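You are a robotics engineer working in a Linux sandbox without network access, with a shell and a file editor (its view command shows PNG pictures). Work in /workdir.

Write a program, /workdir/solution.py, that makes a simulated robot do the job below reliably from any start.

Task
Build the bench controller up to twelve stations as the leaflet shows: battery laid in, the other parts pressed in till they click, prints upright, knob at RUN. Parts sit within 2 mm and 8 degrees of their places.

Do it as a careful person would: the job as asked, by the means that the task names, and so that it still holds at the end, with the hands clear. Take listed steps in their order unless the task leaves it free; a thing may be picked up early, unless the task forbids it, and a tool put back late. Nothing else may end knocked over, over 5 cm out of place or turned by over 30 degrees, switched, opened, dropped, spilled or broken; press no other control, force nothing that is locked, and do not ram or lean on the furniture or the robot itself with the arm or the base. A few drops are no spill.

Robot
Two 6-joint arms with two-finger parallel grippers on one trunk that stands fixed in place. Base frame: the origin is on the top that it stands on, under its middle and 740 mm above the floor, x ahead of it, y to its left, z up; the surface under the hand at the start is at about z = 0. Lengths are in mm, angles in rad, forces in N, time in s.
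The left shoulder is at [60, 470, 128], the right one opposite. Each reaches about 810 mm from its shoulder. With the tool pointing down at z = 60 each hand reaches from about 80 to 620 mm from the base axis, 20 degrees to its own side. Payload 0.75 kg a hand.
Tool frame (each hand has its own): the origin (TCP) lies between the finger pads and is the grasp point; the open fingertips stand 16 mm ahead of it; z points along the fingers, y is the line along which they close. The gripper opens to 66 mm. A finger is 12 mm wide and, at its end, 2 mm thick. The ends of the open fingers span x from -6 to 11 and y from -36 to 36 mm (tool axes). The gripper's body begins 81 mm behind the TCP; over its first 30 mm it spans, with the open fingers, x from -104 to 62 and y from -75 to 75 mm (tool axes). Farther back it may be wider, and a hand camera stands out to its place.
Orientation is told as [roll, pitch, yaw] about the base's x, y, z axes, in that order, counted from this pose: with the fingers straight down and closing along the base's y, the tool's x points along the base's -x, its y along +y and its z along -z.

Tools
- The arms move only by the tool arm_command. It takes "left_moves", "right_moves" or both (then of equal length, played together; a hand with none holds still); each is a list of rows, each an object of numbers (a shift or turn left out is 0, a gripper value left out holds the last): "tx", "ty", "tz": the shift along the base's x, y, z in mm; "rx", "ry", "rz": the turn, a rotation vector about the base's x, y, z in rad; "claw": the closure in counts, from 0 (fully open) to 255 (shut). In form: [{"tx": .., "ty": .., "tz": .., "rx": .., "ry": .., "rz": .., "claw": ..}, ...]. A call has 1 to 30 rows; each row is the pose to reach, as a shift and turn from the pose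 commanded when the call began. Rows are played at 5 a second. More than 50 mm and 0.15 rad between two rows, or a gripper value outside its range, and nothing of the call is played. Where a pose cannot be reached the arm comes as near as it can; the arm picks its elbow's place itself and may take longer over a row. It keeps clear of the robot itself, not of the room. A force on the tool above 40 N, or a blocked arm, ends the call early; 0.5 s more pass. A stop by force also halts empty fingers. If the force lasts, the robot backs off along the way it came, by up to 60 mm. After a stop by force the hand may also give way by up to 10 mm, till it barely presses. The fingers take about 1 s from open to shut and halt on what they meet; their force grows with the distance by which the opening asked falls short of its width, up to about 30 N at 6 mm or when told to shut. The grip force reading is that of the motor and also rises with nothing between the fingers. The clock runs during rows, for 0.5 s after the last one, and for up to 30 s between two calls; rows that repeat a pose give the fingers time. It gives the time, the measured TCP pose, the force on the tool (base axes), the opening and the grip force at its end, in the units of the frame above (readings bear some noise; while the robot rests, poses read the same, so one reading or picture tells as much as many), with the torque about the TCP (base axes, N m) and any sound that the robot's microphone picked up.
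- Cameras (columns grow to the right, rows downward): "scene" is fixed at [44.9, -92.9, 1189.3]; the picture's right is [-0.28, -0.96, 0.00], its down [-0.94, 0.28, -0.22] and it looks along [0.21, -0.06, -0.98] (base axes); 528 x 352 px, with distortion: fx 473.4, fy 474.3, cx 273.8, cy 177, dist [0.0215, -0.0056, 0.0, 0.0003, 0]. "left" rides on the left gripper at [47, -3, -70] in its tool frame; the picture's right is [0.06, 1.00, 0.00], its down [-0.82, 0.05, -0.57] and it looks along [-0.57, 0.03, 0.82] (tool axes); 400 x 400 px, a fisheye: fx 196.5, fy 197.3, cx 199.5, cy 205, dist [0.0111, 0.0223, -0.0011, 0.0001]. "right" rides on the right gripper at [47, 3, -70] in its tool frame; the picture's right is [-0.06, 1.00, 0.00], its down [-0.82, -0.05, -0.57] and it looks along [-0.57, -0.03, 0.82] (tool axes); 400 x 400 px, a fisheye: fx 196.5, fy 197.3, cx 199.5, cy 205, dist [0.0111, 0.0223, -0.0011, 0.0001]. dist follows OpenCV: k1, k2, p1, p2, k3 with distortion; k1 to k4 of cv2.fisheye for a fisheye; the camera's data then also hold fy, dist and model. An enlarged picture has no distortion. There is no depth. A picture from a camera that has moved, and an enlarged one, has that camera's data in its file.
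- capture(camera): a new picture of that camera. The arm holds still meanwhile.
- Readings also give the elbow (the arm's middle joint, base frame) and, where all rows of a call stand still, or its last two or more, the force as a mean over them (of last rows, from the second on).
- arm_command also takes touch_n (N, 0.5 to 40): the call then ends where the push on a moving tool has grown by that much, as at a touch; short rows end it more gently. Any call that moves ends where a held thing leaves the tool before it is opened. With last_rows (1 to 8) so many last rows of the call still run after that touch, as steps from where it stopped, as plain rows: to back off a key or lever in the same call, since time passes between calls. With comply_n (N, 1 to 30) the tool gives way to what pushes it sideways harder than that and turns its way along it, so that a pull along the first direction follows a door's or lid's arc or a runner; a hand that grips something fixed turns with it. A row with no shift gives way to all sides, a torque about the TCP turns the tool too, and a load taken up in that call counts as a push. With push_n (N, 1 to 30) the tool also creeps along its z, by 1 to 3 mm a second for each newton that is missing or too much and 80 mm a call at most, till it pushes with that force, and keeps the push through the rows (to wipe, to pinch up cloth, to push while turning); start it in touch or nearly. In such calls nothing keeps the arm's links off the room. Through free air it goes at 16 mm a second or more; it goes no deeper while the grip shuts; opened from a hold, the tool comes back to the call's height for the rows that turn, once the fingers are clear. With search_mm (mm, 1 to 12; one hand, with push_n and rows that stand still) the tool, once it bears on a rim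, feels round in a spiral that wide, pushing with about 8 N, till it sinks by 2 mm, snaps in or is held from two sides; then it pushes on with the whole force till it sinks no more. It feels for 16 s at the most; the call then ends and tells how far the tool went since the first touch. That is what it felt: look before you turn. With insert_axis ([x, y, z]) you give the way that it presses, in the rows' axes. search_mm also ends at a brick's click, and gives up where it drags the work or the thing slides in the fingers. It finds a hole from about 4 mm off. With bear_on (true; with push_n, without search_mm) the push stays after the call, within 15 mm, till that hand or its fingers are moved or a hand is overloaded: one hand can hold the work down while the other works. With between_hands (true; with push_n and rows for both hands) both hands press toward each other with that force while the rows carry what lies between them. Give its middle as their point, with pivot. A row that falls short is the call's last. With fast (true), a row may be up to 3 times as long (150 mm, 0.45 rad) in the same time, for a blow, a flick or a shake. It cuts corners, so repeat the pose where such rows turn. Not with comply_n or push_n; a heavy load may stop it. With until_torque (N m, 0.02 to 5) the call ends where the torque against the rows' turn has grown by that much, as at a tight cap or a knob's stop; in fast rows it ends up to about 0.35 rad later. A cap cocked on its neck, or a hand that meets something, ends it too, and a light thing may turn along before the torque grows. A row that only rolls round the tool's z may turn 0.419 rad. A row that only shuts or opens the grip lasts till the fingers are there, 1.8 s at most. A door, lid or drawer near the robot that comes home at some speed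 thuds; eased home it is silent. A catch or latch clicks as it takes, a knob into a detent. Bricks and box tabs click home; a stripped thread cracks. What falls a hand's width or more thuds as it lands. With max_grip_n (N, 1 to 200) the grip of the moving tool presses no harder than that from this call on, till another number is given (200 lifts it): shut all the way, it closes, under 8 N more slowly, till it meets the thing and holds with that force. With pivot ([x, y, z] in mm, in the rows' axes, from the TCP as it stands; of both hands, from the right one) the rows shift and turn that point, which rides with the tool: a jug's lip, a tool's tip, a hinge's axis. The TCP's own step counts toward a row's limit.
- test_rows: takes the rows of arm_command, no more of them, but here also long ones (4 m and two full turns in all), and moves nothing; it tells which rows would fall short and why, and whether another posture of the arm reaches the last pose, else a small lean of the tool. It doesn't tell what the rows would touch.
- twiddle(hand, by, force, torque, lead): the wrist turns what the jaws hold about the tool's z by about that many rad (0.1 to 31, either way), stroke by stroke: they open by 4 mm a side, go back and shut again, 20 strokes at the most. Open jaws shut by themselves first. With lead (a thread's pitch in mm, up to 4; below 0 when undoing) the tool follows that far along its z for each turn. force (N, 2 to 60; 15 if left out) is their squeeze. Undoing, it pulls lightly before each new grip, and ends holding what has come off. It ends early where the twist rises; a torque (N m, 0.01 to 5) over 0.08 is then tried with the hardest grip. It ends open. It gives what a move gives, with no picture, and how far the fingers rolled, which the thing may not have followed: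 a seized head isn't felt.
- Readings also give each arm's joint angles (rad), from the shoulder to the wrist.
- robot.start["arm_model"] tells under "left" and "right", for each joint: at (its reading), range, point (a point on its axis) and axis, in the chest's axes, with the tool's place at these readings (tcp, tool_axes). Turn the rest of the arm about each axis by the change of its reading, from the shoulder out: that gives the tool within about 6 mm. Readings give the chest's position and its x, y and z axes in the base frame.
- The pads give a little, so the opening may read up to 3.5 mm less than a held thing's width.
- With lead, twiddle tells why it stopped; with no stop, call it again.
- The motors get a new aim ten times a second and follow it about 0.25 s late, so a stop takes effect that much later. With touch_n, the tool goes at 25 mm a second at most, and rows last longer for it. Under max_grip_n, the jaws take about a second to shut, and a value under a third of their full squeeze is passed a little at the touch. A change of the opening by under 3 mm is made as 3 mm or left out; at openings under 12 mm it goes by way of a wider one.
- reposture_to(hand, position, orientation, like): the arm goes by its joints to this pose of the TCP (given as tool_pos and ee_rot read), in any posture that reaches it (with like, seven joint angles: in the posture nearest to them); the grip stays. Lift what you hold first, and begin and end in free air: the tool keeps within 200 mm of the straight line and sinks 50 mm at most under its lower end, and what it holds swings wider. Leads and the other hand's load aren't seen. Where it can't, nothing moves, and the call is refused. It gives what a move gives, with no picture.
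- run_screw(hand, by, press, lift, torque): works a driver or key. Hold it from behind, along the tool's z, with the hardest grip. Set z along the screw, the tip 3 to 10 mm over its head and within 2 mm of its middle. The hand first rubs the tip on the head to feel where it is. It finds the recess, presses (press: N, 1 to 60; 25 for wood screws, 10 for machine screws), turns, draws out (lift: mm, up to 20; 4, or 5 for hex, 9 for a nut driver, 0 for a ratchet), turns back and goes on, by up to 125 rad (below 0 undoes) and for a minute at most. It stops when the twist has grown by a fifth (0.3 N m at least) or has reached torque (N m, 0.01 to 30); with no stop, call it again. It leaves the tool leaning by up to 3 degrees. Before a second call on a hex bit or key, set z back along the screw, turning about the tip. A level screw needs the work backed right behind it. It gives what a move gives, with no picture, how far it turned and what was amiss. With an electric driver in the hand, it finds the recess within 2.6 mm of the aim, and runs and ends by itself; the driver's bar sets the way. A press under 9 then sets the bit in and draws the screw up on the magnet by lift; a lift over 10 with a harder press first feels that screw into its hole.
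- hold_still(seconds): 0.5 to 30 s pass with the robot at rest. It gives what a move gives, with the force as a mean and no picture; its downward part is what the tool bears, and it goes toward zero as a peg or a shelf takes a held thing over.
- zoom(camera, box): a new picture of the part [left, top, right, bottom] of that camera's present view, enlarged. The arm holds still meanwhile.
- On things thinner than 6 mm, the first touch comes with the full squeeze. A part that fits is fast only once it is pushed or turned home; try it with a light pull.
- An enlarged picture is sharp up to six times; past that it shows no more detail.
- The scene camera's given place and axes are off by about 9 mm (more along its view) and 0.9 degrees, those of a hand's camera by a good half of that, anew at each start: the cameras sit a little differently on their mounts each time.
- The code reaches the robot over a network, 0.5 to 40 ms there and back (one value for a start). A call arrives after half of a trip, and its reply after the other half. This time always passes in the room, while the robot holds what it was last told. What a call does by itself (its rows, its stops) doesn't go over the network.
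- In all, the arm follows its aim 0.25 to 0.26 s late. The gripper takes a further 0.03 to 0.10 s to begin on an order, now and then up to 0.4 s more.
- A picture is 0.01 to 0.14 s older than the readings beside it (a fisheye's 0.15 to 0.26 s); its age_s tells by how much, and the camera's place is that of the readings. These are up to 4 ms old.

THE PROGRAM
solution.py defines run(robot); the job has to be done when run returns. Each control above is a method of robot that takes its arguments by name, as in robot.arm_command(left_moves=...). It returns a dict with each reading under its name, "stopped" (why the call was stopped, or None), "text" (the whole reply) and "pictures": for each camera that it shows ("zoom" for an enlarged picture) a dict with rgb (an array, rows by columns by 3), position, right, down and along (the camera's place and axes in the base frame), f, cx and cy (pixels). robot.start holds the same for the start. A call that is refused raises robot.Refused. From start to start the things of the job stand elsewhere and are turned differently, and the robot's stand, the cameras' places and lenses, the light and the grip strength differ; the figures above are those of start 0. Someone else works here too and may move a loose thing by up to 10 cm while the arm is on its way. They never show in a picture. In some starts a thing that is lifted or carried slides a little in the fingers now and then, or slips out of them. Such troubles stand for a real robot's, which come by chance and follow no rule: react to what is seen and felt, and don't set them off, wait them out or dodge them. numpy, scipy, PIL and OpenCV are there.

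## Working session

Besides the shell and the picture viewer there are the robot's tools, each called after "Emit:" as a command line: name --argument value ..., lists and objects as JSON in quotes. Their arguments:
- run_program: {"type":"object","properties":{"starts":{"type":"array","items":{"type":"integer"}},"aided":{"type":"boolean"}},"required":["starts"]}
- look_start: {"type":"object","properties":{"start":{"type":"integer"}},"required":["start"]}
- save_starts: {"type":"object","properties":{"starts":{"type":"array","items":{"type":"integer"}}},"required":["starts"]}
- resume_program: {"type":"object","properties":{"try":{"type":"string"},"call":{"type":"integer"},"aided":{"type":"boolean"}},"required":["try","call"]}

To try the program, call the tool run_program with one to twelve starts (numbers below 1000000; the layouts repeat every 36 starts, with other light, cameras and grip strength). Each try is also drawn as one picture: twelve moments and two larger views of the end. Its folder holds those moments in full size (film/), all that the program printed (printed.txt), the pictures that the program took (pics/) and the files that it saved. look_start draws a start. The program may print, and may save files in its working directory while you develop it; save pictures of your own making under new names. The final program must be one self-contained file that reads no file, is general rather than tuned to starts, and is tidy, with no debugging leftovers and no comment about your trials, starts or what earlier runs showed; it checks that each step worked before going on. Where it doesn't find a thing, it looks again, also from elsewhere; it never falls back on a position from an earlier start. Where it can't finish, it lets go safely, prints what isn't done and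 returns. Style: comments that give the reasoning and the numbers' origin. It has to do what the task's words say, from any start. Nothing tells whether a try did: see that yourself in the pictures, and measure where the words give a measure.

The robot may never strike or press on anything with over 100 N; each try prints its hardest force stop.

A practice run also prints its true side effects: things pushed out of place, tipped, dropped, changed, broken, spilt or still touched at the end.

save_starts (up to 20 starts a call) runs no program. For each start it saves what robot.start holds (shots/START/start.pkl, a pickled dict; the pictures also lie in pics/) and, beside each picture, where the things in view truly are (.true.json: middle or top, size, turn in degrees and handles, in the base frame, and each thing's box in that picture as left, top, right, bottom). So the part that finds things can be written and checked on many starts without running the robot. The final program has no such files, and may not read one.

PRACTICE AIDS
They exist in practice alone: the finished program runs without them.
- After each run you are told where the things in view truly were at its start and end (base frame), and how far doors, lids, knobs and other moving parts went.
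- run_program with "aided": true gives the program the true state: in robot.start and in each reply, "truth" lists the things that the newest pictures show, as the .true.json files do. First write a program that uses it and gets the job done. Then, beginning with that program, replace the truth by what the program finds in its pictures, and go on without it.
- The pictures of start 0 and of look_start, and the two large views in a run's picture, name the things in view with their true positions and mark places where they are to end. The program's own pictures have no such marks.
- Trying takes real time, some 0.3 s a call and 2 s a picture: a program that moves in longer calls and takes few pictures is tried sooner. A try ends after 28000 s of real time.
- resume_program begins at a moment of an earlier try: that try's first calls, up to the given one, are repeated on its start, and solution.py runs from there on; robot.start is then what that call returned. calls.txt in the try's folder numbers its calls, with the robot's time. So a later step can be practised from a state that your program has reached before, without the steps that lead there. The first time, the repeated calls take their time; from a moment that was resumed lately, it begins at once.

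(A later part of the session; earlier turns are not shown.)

```bash
cd /workdir && ls && ls src dev && wc -l src/*.py && md5sum solution.py tmp/final_025.py && diff -r src tmp/src_025
```

```text
dev
pics
runs
shots
solution.py
src
start0
tmp
tools
dev:
base.py
cal1.py
cal2.py
cal3.py
calls.py
dims.py
dims2.py
dims3.py
dimshow.py
ds.py
e1.py
e10.py
e11.py
e12.py
e13.py
e14.py
e15.py
e2.py
e3.py
e4.py
e5.py
e6.py
e7.py
e8.py
e9.py
ed.py
final.sh
fingfit.py
fitrect.py
force.py
fs.py
harness.py
hf.py
kin.py
lib.py
mos.py
names.py
parts_param.py
pr.py
sfm.py
st.py
t.py
t10.py
t11.py
t12.py
t13.py
t14.py
t15.py
t16.py
t2.py
t20.py
t21.py
t22.py
t23.py
t24.py
t25.py
t26.py
t27.py
t28.py
t29.py
t3.py
t30.py
t31.py
t32.py
t33.py
t34.py
t35.py
t36.py
t4.py
t5.py
t6.py
t7.py
t8.py
t9.py
v.py
w.py

src:
00_head.py
10_shapes.py
20_housing.py
22_parts.py
30_vision.py
32_findhousing.py
34_findpart.py
36_tumbled.py
40_gripper.py
45_room.py
50_arm.py
55_calibration.py
60_bench.py
65_scout.py
70_plan.py
75_slide.py
80_build.py
90_run.py
    89 src/00_head.py
   117 src/10_shapes.py
    50 src/20_housing.py
   118 src/22_parts.py
   157 src/30_vision.py
    59 src/32_findhousing.py
   119 src/34_findpart.py
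   108 src/36_tumbled.py
    31 src/40_gripper.py
   101 src/45_room.py
   283 src/50_arm.py
    58 src/55_calibration.py
   216 src/60_bench.py
   225 src/65_scout.py
   235 src/70_plan.py
    51 src/75_slide.py
   305 src/80_build.py
    10 src/90_run.py
  2332 total
2581f7bd03b600504648b18029fbf061  solution.py
2581f7bd03b600504648b18029fbf061  tmp/final_025.py
diff -r src/45_room.py tmp/src_025/45_room.py
5,7d4
< FOOT_RADIUS = 103  # of the eight-sided plate that each arm stands on
< 
< 
79c76
<         boxes += column(foot, FOOT_RADIUS, 0, 20) + column(foot, 70, 0, 165, 24)
---
>         boxes += column(foot, 103, 0, 20) + column(foot, 70, 0, 165, 24)
diff -r src/50_arm.py tmp/src_025/50_arm.py
94,116d93
<     def rows(self, aims, opening):
<         """The argument of a call that goes through these joint aims."""
<         moves = [gap(self.links(self.aim)[0], self.links(q)[0]) for q in aims]
<         for last, move in zip(moves, moves[1:]):
<             if last[3:] @ move[3:] < -1:  # past half a turn a rotation vector flips, and the hand would swing back
<                 move[3:] -= 2 * math.pi * unit(move[3:])
<         rows = [dict(zip(('tx', 'ty', 'tz', 'rx', 'ry', 'rz'), move.tolist())) for move in moves]
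<         if opening is not None:
<             rows[0]['claw'] = round(255 * (1 - min(max(opening / FULL_OPENING, 0), 1)))
<         return {f'{self.side}_moves': rows}
< 
<     def meets_itself(self, gripper, opening):
<         """Whether the robot would stop on its way down to that pose, to keep clear of the arm's foot."""
<         inward = (self.shoulder - gripper[:3, 3]) * [1, 1, 0]
<         q = self.solve(pose(5 * unit(inward)) @ gripper, leeway=0.1)  # corrections take up to 5 mm
<         if q is None or np.linalg.norm(inward) > HAND + FOOT_RADIUS:
<             return False
<         way = [*np.linspace(self.aim, self.lifted(q, 120), 16)[1:], *[self.lifted(q, h) for h in (50, 25, 0)]]
<         try:
<             return "robot's body" in self.robot.test_rows(**self.rows(way, opening))['text']
<         except self.robot.Refused:  # too long a way to be tested; the move itself will tell
<             return False
< 
120c97,101
<             part = aims[first:first + 20]
---
>             start, part = self.links(self.aim)[0], aims[first:first + 20]
>             rows = [dict(zip(('tx', 'ty', 'tz', 'rx', 'ry', 'rz'), gap(start, self.links(q)[0]).tolist()))
>                     for q in part]
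>             if opening is not None:
>                 rows[0]['claw'] = round(255 * (1 - min(max(opening / FULL_OPENING, 0), 1)))
122c103
<                 self.read(self.robot.arm_command(**self.rows(part, opening)))
---
>                 self.read(self.robot.arm_command(**{f'{self.side}_moves': rows}))
diff -r src/70_plan.py tmp/src_025/70_plan.py
144,153c144,145
<         """The carry with the least total cost, or None; the first so many targets are in the socket.
< 
<         Holds that bring a hand too near its arm's foot are left for when there is no other.
<         """
<         def is_clear(arm, grasp):
<             return not arm.meets_itself(self.part.T @ grasp.T, self.opening(grasp, self.part.T)[1])
< 
<         least = total.min(0, initial=math.inf)
<         order = np.argsort(least, kind='stable')[:np.isfinite(least).sum()]
<         if not len(order):
---
>         """The carry with the least total cost, or None; the first so many targets are in the socket."""
>         if math.isinf(total.min(initial=math.inf)):
155,157c147,148
<         hold = next((hold for hold in order if is_clear(*self.holds[hold])), order[0])
<         target = total[:, hold].argmin()
<         trace('plan cost %.1f of %.1f' % (least[hold], total.min()), list(order).index(hold))
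---
>         target, hold = np.unravel_index(total.argmin(), total.shape)
>         trace('plan cost %.1f' % total.min())
```

```bash
cd /workdir && cat src/00_head.py src/40_gripper.py src/45_room.py src/50_arm.py
```

```text
"""Builds the twelve-station bench controller with two soft arms and their hand cameras.

The arms' readings are millimetres and degrees off, so both are first calibrated on the housing
(Bench). The loose parts are found by fitting their edges in enlarged pictures (Scout). For each
socket in the leaflet's order a chain of carries is planned, which stands a part up or passes it
to the other arm where that is needed (Planner). The part is then pressed in till it is heard to
click; the battery has no click and is checked by eye (Builder). A step that fails raises a
Setback, after which the hands are freed, and the part is looked at and planned for anew.
"""
import copy
import itertools
import math

import cv2
import numpy as np
from scipy import ndimage

# ---------------------------------------------------------------------------------------------
# Geometry. Poses are 4 x 4 matrices; lengths are in mm and angles in rad.
# ---------------------------------------------------------------------------------------------

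DEG = math.pi / 180
EX, EY, EZ = np.eye(3)


def turn(vector):
    """The rotation matrix of a rotation vector."""
    return cv2.Rodrigues(np.asarray(vector, float))[0]


def rotvec(R):
    """The rotation vector of a rotation matrix."""
    v = np.array([R[2, 1] - R[1, 2], R[0, 2] - R[2, 0], R[1, 0] - R[0, 1]]) / 2
    sine, cosine = np.linalg.norm(v), (R[0, 0] + R[1, 1] + R[2, 2] - 1) / 2
    if sine < 1e-4:
        return v if cosine > 0 else cv2.Rodrigues(np.array(R[:3, :3]))[0].ravel()
    return v * math.atan2(sine, cosine) / sine


def pose(p=(0, 0, 0), R=None):
    T = np.eye(4)
    T[:3, 3] = p
    if R is not None:
        T[:3, :3] = R
    return T


def inv(T):
    return pose(-T[:3, 3] @ T[:3, :3], T[:3, :3].T)


def apply(T, points):
    return np.asarray(points) @ T[:3, :3].T + T[:3, 3]


def step(x):
    """The pose of six numbers: a shift and a rotation vector."""
    return pose(x[:3], turn(x[3:]))


def unstep(T):
    return np.concatenate([T[:3, 3], rotvec(T)])


def gap(A, B):
    """The shift and the rotation vector, in base axes, that take pose A to pose B."""
    return np.concatenate([B[:3, 3] - A[:3, 3], rotvec(B[:3, :3] @ A[:3, :3].T)])


def raised(T, height):
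    return pose(EZ * height) @ T


def unit(v):
    v = np.asarray(v, float)
    return v / np.maximum(np.linalg.norm(v, axis=-1, keepdims=True), 1e-12)


def stiffness(sigmas, frame=np.eye(4)):
    """Weights (6 x 6) that hold a body to a pose with these spreads, given in another frame.

    frame is the body's pose in that other frame; the spreads are three shifts and three turns
    about its origin.
    """
    R, p = frame[:3, :3], frame[:3, 3]
    carry = np.block([[R, np.cross(p, R.T).T], [np.zeros((3, 3)), R]])
    return carry / np.asarray(sigmas, float)[:, None]


# ---------------------------------------------------------------------------------------------
# The gripper. Here its frame has the origin midway between the fingertips, 16 mm ahead of the
# TCP, since the fingers toe in and grip with their ends.
# ---------------------------------------------------------------------------------------------

TIP_AHEAD = 16.0
FULL_OPENING = 66.0
DOWN = np.diag([-1.0, 1.0, -1.0])  # the tool's axes at roll, pitch and yaw 0


def finger_solids(opening, length=60.0):
    """The two wedges, as fitted to their outlines in the hand cameras."""
    def ring(side, back):
        near, far = 5.1 + 0.215 * back, -5.1 - 0.337 * back
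        inner, outer = opening / 2 + 0.08 + 0.096 * back, opening / 2 + 1.5 + 0.437 * back
        return level(rect((near + far) / 2, side * (inner + outer) / 2, near - far, outer - inner), -back)
    return [Solid(ring(side, length), ring(side, 0)) for side in (-1, 1)]


def find_fingers(picture, opening):
    """The gripper's pose in a picture whose camera pose is given in the gripper's own frame."""
    shape = Shape(finger_solids(opening, 36), spacing=1.5)
    shape.sharp[:] = False  # black on black: only the outlines show, and not those of the cut ends
    shape.contrast[:] = unit(DARKER)
    shape.tag = np.where(shape.axis[:, 2] < -35, 'cut', '')
    hold = stiffness([4, 4, 4, 0.006, 0.006, 0.006], inv(picture.camera))  # the mount's stated errors
    fits = [fit_edges(picture, shape, pose(shift), hold, 24, covered=['cut'], prior=np.eye(4))
            for shift in [(0, 0, 0), (6, 0, 0), (-6, 0, 0), (0, 6, 0), (0, -6, 0)]]
    return max(fits, key=lambda fit: fit.support)


# ---------------------------------------------------------------------------------------------
# Keeping clear: the hand is a cloud of points and all else is boxes.
# ---------------------------------------------------------------------------------------------

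FOOT_RADIUS = 103  # of the eight-sided plate that each arm stands on


def box_points(low, high, spacing):
    """A grid of points on a box's faces."""
    axes = [np.linspace(a, b, math.ceil((b - a) / spacing) + 1) for a, b in zip(low, high)]
    grid = np.array(list(itertools.product(*axes)))
    return grid[((grid == low) | (grid == high)).any(1)]


# The gripper's body within its stated bounds, as the other hand's camera shows it: the rail, the
# camera, the bracket opposite, and the motors up to the wrist.
BODY_POINTS = np.vstack([box_points(low, high, 26) for low, high in [
    ((-26, -75, -123), (24, 75, -97)), ((35, -18, -108), (59, 18, -86)),
    ((-107, -44, -152), (-55, 44, -110)), ((-45, -38, -250), (33, 38, -150))]])
# One shut finger's inner and outer face; it widens toward its carriage, which is 58 mm wide.
FINGER_POINTS = np.array([
    (side * min(5.1 + taper * back, 29), y, -back) for back in (0, 3, 6, 10, 14, 19, 25, 32, 42, 54, 68, 84)
    for y, taper in ((0.096 * back, 0.337), (1.5 + 0.437 * back, 0.215)) for side in (-1, 0, 1)])


def finger_points(opening):
    one = FINGER_POINTS + EY * opening / 2
    return np.vstack([one, one * [1, -1, 1]])


def box(T, corners, padding=0.0):
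    """An obstacle: the box around corners that are given in the frame T, padded all round."""
    low, high = np.min(corners, 0), np.max(corners, 0)
    return inv(T @ pose((low + high) / 2)), (high - low) / 2, padding


class Room:
    """The obstacles at one moment; the bench itself is the plane z = 0."""

    def __init__(self, boxes):
        self.frames, self.halves, self.paddings = map(np.array, zip(*boxes))

    def distances(self, points, which=slice(None)):
        frames = self.frames[which]
        out = np.abs(frames[:, :3, :3] @ points.T + frames[:, :3, 3:]) - self.halves[which, :, None]
        return (np.sqrt((np.maximum(out, 0) ** 2).sum(1)) + np.minimum(out.max(1), 0)
                - self.paddings[which, None])

    def clearance(self, points):
        """The least distance of the points from the boxes, told up to 30 mm."""
        middle = points.mean(0, keepdims=True)
        near = self.distances(middle)[:, 0] < np.linalg.norm(points - middle, axis=1).max() + 30
        return self.distances(points, near).min(initial=30)

    def hides(self, points, eye, grow=0.0):
        """Which points lie in or behind a box, grown by that much, as seen from the eye."""
        hidden = np.zeros(len(points), bool)
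        for frame, half in zip(self.frames, self.halves + grow):
            start = apply(frame, points)
            way = apply(frame, eye) - start + 1e-9
            a, b = (-half - start) / way, (half - start) / way
            hidden |= np.minimum(a, b).max(1, initial=0) < np.maximum(a, b).min(1, initial=1)
        return hidden


def column(T, radius, low, high, padding=0.0):
    """An eight-sided obstacle round the z axis of T, as four crossed boxes."""
    return [box(T @ pose(R=turn(EZ * k * 45 * DEG)), [(-radius, -0.41 * radius, low), (radius, 0.41 * radius, high)],
                padding) for k in range(4)]


def fixture_boxes(shoulders):
    """The camera mast, whose boom leans back by 17 degrees, and the arms' feet and motors."""
    mast = pose(np.mean(shoulders, 0) * [1, 1, 0] - EX * 60)
    boxes = [*column(mast, 53, 0, 70),
             box(mast @ pose(EZ * 70, turn(EY * -17 * DEG)), [(-25, -25, 0), (25, 25, 600)], 10)]
    for shoulder in shoulders:  # the robot won't bring a hand within about 97 mm of an arm's axis
        foot = pose(shoulder * [1, 1, 0])
        boxes += column(foot, FOOT_RADIUS, 0, 20) + column(foot, 70, 0, 165, 24)
    return boxes


def housing_boxes(housing, leaflet, hollow):
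    """The housing on its board, and what stands behind it.

    Its thin walls could pass between the hand's points, so it is hollow only for reaching in.
    """
    solids = [prism(rect(0, 0, *HOUSING_SIZE), 0, 52 if hollow else RIM_Z), prism(rect(0, 0, 342, 240), 0, 15),
              prism(rect(88, 58, 6, 6), 0, 88)]
    if hollow:  # the walls, the terminals' ledge, the sockets on the left deck and the cover's posts
        solids += [*HOUSING.screens, prism(rect(34, -83, 208, 23), 0, 64), prism(rect(34, -98, 208, 9), 0, 60),
                   prism(rect(-110, -3, 32, 194), 0, 73.5)]
        solids += [prism(rect(x, y, 7, 7), 0, 80) for x in (-70, 138.5) for y in (-104, -1)]
    # A carton and a spool are kept in the bench's back corners; each is given 15 mm all round.
    solids.append(prism(rect(472, 368, 160, 125), 0, 80))
    boxes = [box(housing, solid.corners) for solid in solids] + column(housing @ pose((-515, 372, 0)), 80, 0, 105)
    if not hollow:  # its corners could poke between the hand's points, so they are padded by half their spacing
        boxes += [box(housing, [corner], 13) for corner in level(rect(0, 0, *HOUSING_SIZE), RIM_Z)]
    return boxes + [box(housing @ leaflet, [(-212, 0, -150), (212, 310, 0)], 4)]


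# ---------------------------------------------------------------------------------------------
# An arm. Its links and joint ranges are those of robot.start['arm_model']. The six joints are
# waist, shoulder, elbow, forearm roll, wrist pitch and tool roll.
# ---------------------------------------------------------------------------------------------

UPPER_ARM, FOREARM, HAND = np.array([59.55, 0, 300]), 300.0, 199.8
TCP_TO_GRIPPER = pose((3.1, 0, TIP_AHEAD))  # the fingers' ends span x from -6 to 11
# The ranges less room for corrections. The elbow keeps 7 mm short of full stretch, and the wrist
# off its singularity at pitch 0.
JOINTS_LOW = np.array([-2.2, -1.2, 0.5, -2.3, 0.2, -2.9])
JOINTS_HIGH = np.array([2.2, 1.16, 2.9, 2.3, 2.08, 2.9])
# From each joint's response to small steps: friction holds it till its aim is at least this far
# ahead (the low end, so that corrections don't overshoot), and gravity shifts that band by SAG.
FRICTION_LAG = np.array([2, 11, 5, 2, 3, 3]) * 1e-3
SAG = np.array([0, 6, 3, 0, 8, 0]) * 1e-3
# N mm a rad, from how the torque read at each joint grows with its distance from its aim.
JOINT_STIFFNESS = np.array([43, 265, 227, 78, 50, 10]) * 1e3
PARKED = np.array([0, -0.5, 1.9, 0, 1.74, 0])  # the tool points down at about (280, +-470, 260)


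class Setback(Exception):
    """A step did not go as planned; the work goes on from a new look."""


class Arm:
    def __init__(self, robot, side):
        self.robot, self.side, self.sign = robot, side, 1 if side == 'left' else -1
        self.shoulder = np.array([60.0, 470 * self.sign, 128])
        self.offsets, self.stand = np.zeros(6), np.eye(4)  # its errors, see Calibration
        self.heading = np.zeros(6)  # the way that each joint last went
        self.sounds, self.awkward = '', []  # what was heard, and postures in which a step failed
        self.part, self.grasp = None, None  # what it holds, and the gripper's pose in that part's frame
        self.read(robot.start)
        self.aim, self.swaying = self.q - SAG, False
        self.lens = robot.start['pictures'][side]
        self.stated_mount = inv(self.links(self.q)[0] @ TCP_TO_GRIPPER) @ stated_camera(self.lens)
        self.mount, self.bench_colour = self.stated_mount, None

    def links(self, q):
        """The TCP's pose, and a point and the direction of each joint's axis."""
        upper = turn(EZ * q[0]) @ turn(EY * q[1])
        fore = upper @ turn(EY * q[2])
        rolled = fore @ turn(EZ * q[3])
        hand = rolled @ turn(EY * q[4]) @ turn(EZ * q[5])
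        elbow = self.shoulder + upper @ UPPER_ARM
        wrist = elbow + fore[:, 2] * FOREARM
        return (pose(wrist + hand[:, 2] * HAND, hand),
                np.array([self.shoulder, self.shoulder, elbow, wrist, wrist, wrist]),
                np.array([EZ, upper[:, 1], upper[:, 1], fore[:, 2], rolled[:, 1], hand[:, 2]]))

    def jacobian(self, q, point):
        """Shift and turn (base axes) of a point that rides on the hand, for each joint."""
        _, points, axes = self.links(q)
        return np.c_[np.cross(axes, point - points), axes].T

    def gripper(self, q=None):
        """Where the gripper truly is at these joint readings, or now."""
        return self.stand @ self.links((self.q if q is None else q) + self.offsets)[0] @ TCP_TO_GRIPPER

    def solve(self, gripper, leeway=0.0):
        """The joint readings that put the gripper there, elbow up; None if it can't be reached."""
        gripper = inv(self.stand) @ gripper
        R = gripper[:3, :3]
        x, y, z = gripper[:3, 3] - R @ (TCP_TO_GRIPPER[:3, 3] + EZ * HAND) - self.shoulder
        upper, span = math.hypot(*UPPER_ARM), math.hypot(x, y, z)
        if not 20 < span < upper + FOREARM:
            return None
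        slope, waist = math.atan2(math.hypot(x, y), z), math.atan2(y, x)
        shoulder = (slope - math.acos((upper ** 2 + span ** 2 - FOREARM ** 2) / (2 * upper * span))
                    - math.atan2(UPPER_ARM[0], UPPER_ARM[2]))
        fore = slope + math.acos((FOREARM ** 2 + span ** 2 - upper ** 2) / (2 * FOREARM * span))
        M = (turn(EZ * waist) @ turn(EY * fore)).T @ R
        q = np.array([waist, shoulder, fore - shoulder, math.atan2(M[1, 2], M[0, 2]),
                      math.atan2(math.hypot(M[0, 2], M[1, 2]), M[2, 2]),
                      math.atan2(M[2, 1], -M[2, 0])]) - self.offsets
        return q if ((q > JOINTS_LOW - leeway) & (q < JOINTS_HIGH + leeway)).all() else None

    def refine(self, tcp):
        """The joints are read to 1 mrad only; this brings them in line with the finer TCP pose."""
        now = self.links(self.q)[0]
        weight = np.array([1, 1, 1, 200, 200, 200])
        J = self.jacobian(self.q, now[:3, 3]) * weight[:, None]
        self.q = self.q + np.linalg.solve(J.T @ J + 400 * np.eye(6), J.T @ (gap(now, tcp) * weight))

    def read(self, reply):
        mirror = np.array([-self.sign, 1, 1, -self.sign, 1, -self.sign])
        self.q = np.array(reply[f'{self.side}_joint angles'])[[0, 1, 3, 4, 5, 6]] * mirror
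        roll, pitch, yaw = reply[f'{self.side}_ee_rot']
        self.refine(pose(reply[f'{self.side}_tool_pos'],
                         turn(EZ * yaw) @ turn(EY * pitch) @ turn(EX * roll) @ DOWN))
        self.opening, self.reply = reply[f'{self.side}_grip_width'], reply
        self.sounds += reply.get('heard') or ''

    def rows(self, aims, opening):
        """The argument of a call that goes through these joint aims."""
        moves = [gap(self.links(self.aim)[0], self.links(q)[0]) for q in aims]
        for last, move in zip(moves, moves[1:]):
            if last[3:] @ move[3:] < -1:  # past half a turn a rotation vector flips, and the hand would swing back
                move[3:] -= 2 * math.pi * unit(move[3:])
        rows = [dict(zip(('tx', 'ty', 'tz', 'rx', 'ry', 'rz'), move.tolist())) for move in moves]
        if opening is not None:
            rows[0]['claw'] = round(255 * (1 - min(max(opening / FULL_OPENING, 0), 1)))
        return {f'{self.side}_moves': rows}

    def meets_itself(self, gripper, opening):
        """Whether the robot would stop on its way down to that pose, to keep clear of the arm's foot."""
        inward = (self.shoulder - gripper[:3, 3]) * [1, 1, 0]
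        q = self.solve(pose(5 * unit(inward)) @ gripper, leeway=0.1)  # corrections take up to 5 mm
        if q is None or np.linalg.norm(inward) > HAND + FOOT_RADIUS:
            return False
        way = [*np.linspace(self.aim, self.lifted(q, 120), 16)[1:], *[self.lifted(q, h) for h in (50, 25, 0)]]
        try:
            return "robot's body" in self.robot.test_rows(**self.rows(way, opening))['text']
        except self.robot.Refused:  # too long a way to be tested; the move itself will tell
            return False

    def play(self, aims, opening=None):
        """Sends joint aims as rows, 20 to a call so that a row's turn stays under half a turn."""
        for first in range(0, len(aims), 20):
            part = aims[first:first + 20]
            try:
                self.read(self.robot.arm_command(**self.rows(part, opening)))
            except self.robot.Refused as refusal:
                raise Setback(f'a move was refused: {refusal}') from refusal
            self.aim, self.swaying = part[-1], True
            if self.reply['stopped'] or 'out of reach' in self.reply['text']:
                self.aim, self.heading = self.q - SAG, np.zeros(6)
                return False
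        return True

    def between(self, a, b, stride=44.0):
        """Evenly spaced joint values after a and up to b, within a row's 50 mm and 0.15 rad."""
        count = 1
        while True:
            qs = np.linspace(a, b, count + 1)
            poses = [self.links(q)[0] for q in qs]
            moves = np.linalg.norm(np.reshape(list(map(gap, poses, poses[1:])), (-1, 2, 3)), axis=2)
            excess = (moves / [stride, 0.14]).max()
            if excess <= 1:
                return list(qs[1:])
            count = math.ceil(count * excess)

    def move(self, path, stride=44.0, opening=None, trust=0.7):
        """Goes through free air by these joint readings, aiming ahead by what friction takes."""
        aims, last = [self.aim], self.q
        for q in path:
            self.heading = np.where(np.abs(q - last) > 0.0015 + FRICTION_LAG / 8, np.sign(q - last), self.heading)
            aims += self.between(aims[-1], q - SAG + FRICTION_LAG * self.heading, stride)
            last = q
        if len(aims) > 2:  # the soft arm overshoots unless it eases in
            aims.insert(-1, 0.2 * aims[-2] + 0.8 * aims[-1])
        if not self.play(aims[1:], opening):
            if 'held thing' not in self.reply['text']:
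                self.awkward.append(last)
            raise Setback((self.reply['stopped'] or f'the {self.side} arm fell short').split(';')[0])
        # The robot doesn't tell its aim, so that is reckoned anew from where the arm came to rest.
        # Each aim errs by some 2 mrad by chance, which is why one move isn't trusted in full.
        self.aim = self.aim + trust * (self.q - last)

    def settle(self, gripper, within=(0.7, 1.5, 0.025), tries=8):
        """Corrects the gripper's pose till it is within so many mm across, mm in height and rad."""
        for _ in range(tries):
            miss = gap(self.gripper(), gripper)
            if (np.array([math.hypot(*miss[:2]), abs(miss[2]), np.linalg.norm(miss[3:])]) < within).all():
                return
            if self.push() > 12:  # more than friction feigns: it bears on something
                return
            self.move([self.reach(gripper)], trust=0.6)

    def reach(self, gripper):
        q = self.solve(gripper, leeway=0.05)
        if q is None:
            raise Setback(f'out of the {self.side} arm\'s reach')
        return q

    def straight(self, gripper, stride=20.0, **options):
        """Moves the fingertips along a straight line."""
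        start = self.gripper()
        way = gap(start, gripper)
        shares = np.linspace(0, 1, math.ceil(np.linalg.norm(way[:3]) / stride) + 1)[1:]
        self.move([self.reach(pose(start[:3, 3] + s * way[:3], turn(s * way[3:]) @ start[:3, :3]))
                   for s in shares], **options)

    def lifted(self, q, height, slant=0.0):
        """Joint readings with the fingertips that much higher; at full stretch the hand leans out.

        With a slant of 1, the lowest 14 mm of that way follow the fingers' lean along their pads.
        """
        G = self.gripper(q)
        along_pads = unit(np.cross(G[:3, 1], EZ))
        G[:3, 3] += EZ * height - along_pads * slant * min(height, 14) * (along_pads @ G[:3, 2])
        outward = unit(np.cross(G[:3, 3] - self.shoulder, EZ))
        for lean in sorted(np.linspace(-0.7, 0.7, 141), key=abs):
            higher = self.solve(pose(G[:3, 3], turn(outward * lean) @ G[:3, :3]), leeway=0.05)
            # Long moves are less exact, so high up the elbow is kept more bent.
            if higher is not None and np.abs(higher - q).max() < 1.2 and higher[2] > min(0.4 + height / 400, 0.7):
                return higher
        return q

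    def glide(self, q, heights, slant=0.0):
        """Moves the fingertips up or down, through these heights over their place at q."""
        self.move([self.lifted(q, height, slant) for height in heights])

    def rise(self):
        self.glide(self.q, (4, 10, 19, 31, 45))

    def lean(self, rest, force, wiggle=False):
        """Aims beyond `rest` by what each joint gives under that force, to push straight down.

        A wiggle adds 4 N sideways, once all round, which frees a part that sticks on a lead-in.
        """
        tips = (self.links(self.q)[0] @ TCP_TO_GRIPPER)[:3, 3]
        give, aims = self.jacobian(self.q, tips)[:3] / JOINT_STIFFNESS, [self.aim]
        for push in [*level(circle(0, 0, 8, 8), -force)] * wiggle + [-force * EZ]:
            aims += self.between(aims[-1], rest + push @ give)
        return self.play(aims[1:])

    def push(self):
        """How hard the hand bears down."""
        return self.reply[f'{self.side}_contact_force'][2]

    def has_clicked(self):
        """Whether a part was heard to snap home, and not to pop out again."""
        return self.sounds.count('snap') > self.sounds.count('pop')

    def reluctance(self, q):
        """A cost that steers away from postures in which steps have failed, and bars them after three."""
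        failures = sum(max(0, 1 - np.linalg.norm((q - bad) * [4, 4, 4, 1, 1, 0.5])) for bad in self.awkward)
        return 6 * failures ** 2 if failures < 2.4 else math.inf

    def is_parked(self):
        return np.abs(self.q - PARKED)[:3].max() < 0.1

    def camera(self, q=None):
        return self.gripper(q) @ self.mount

    def set_fingers(self, opening):
        if not self.play([self.aim], opening):  # a stop by force halts the fingers and takes the push off
            self.play([self.aim], opening)

    def rest(self, seconds):
        self.read(self.robot.hold_still(seconds=seconds))
        self.swaying = False

    def look(self, point, radius):
        """An enlarged picture of the ball around a point; the lens is close to equidistant."""
        ray = apply(inv(self.camera()), point)
        f, size = self.lens['f'], self.lens['rgb'].shape[0]
        centre = [self.lens['cx'], self.lens['cy']] + unit(ray[:2]) * f * math.acos(unit(ray)[2])
        half = np.clip(f * math.atan2(radius, np.linalg.norm(ray)), size / 12, 0.42 * size)
        centre = np.clip(centre, half + 20, size - half - 20)
        return self.zoom([*(centre - half), *(centre + half)])

    def zoom(self, box):
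        if self.swaying:  # a picture is up to 0.26 s older than the readings that go with it
            self.rest(0.5)
        reply = self.robot.zoom(camera=self.side, box=[float(v) for v in box])
        data, self.sounds = reply['pictures']['zoom'], self.sounds + (reply.get('heard') or '')
        self.refine(stated_camera(data) @ inv(TCP_TO_GRIPPER @ self.stated_mount))
        return Picture(data, self.camera(), self.bench_colour)

    def look_wide(self):
        return self.zoom(np.array([0.08, 0.08, 0.92, 0.92]) * self.lens['rgb'].shape[0])

    def fingers(self):
        """The fingers as they stand in the camera's way."""
        return [(solid, self.gripper()) for solid in finger_solids(self.opening, 75)]

    def sees(self, q, points, room, margin):
        """Which points its camera shows well at q with the fingers open, with so many mm to spare."""
        camera = self.camera(q)
        rays = unit(points - camera[:3, 3])
        # Enlarged pictures reach 52 degrees from the lens's axis, and flat views tell little.
        seen = (rays @ camera[:3, 2] > math.cos((46 - margin / 5) * DEG)) & (rays[:, 2] < -0.6)
        for solid in finger_solids(FULL_OPENING, 75):  # three times nearer, so a third of the margin
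            seen[seen] = ~solid.hides(apply(inv(self.gripper(q)), points[seen]), self.mount[:3, 3], margin / 3)
        seen[seen] = ~room.hides(points[seen], camera[:3, 3], margin * 0.7)
        return seen

    def load_pose(self):
        return self.gripper() @ inv(self.grasp)
```

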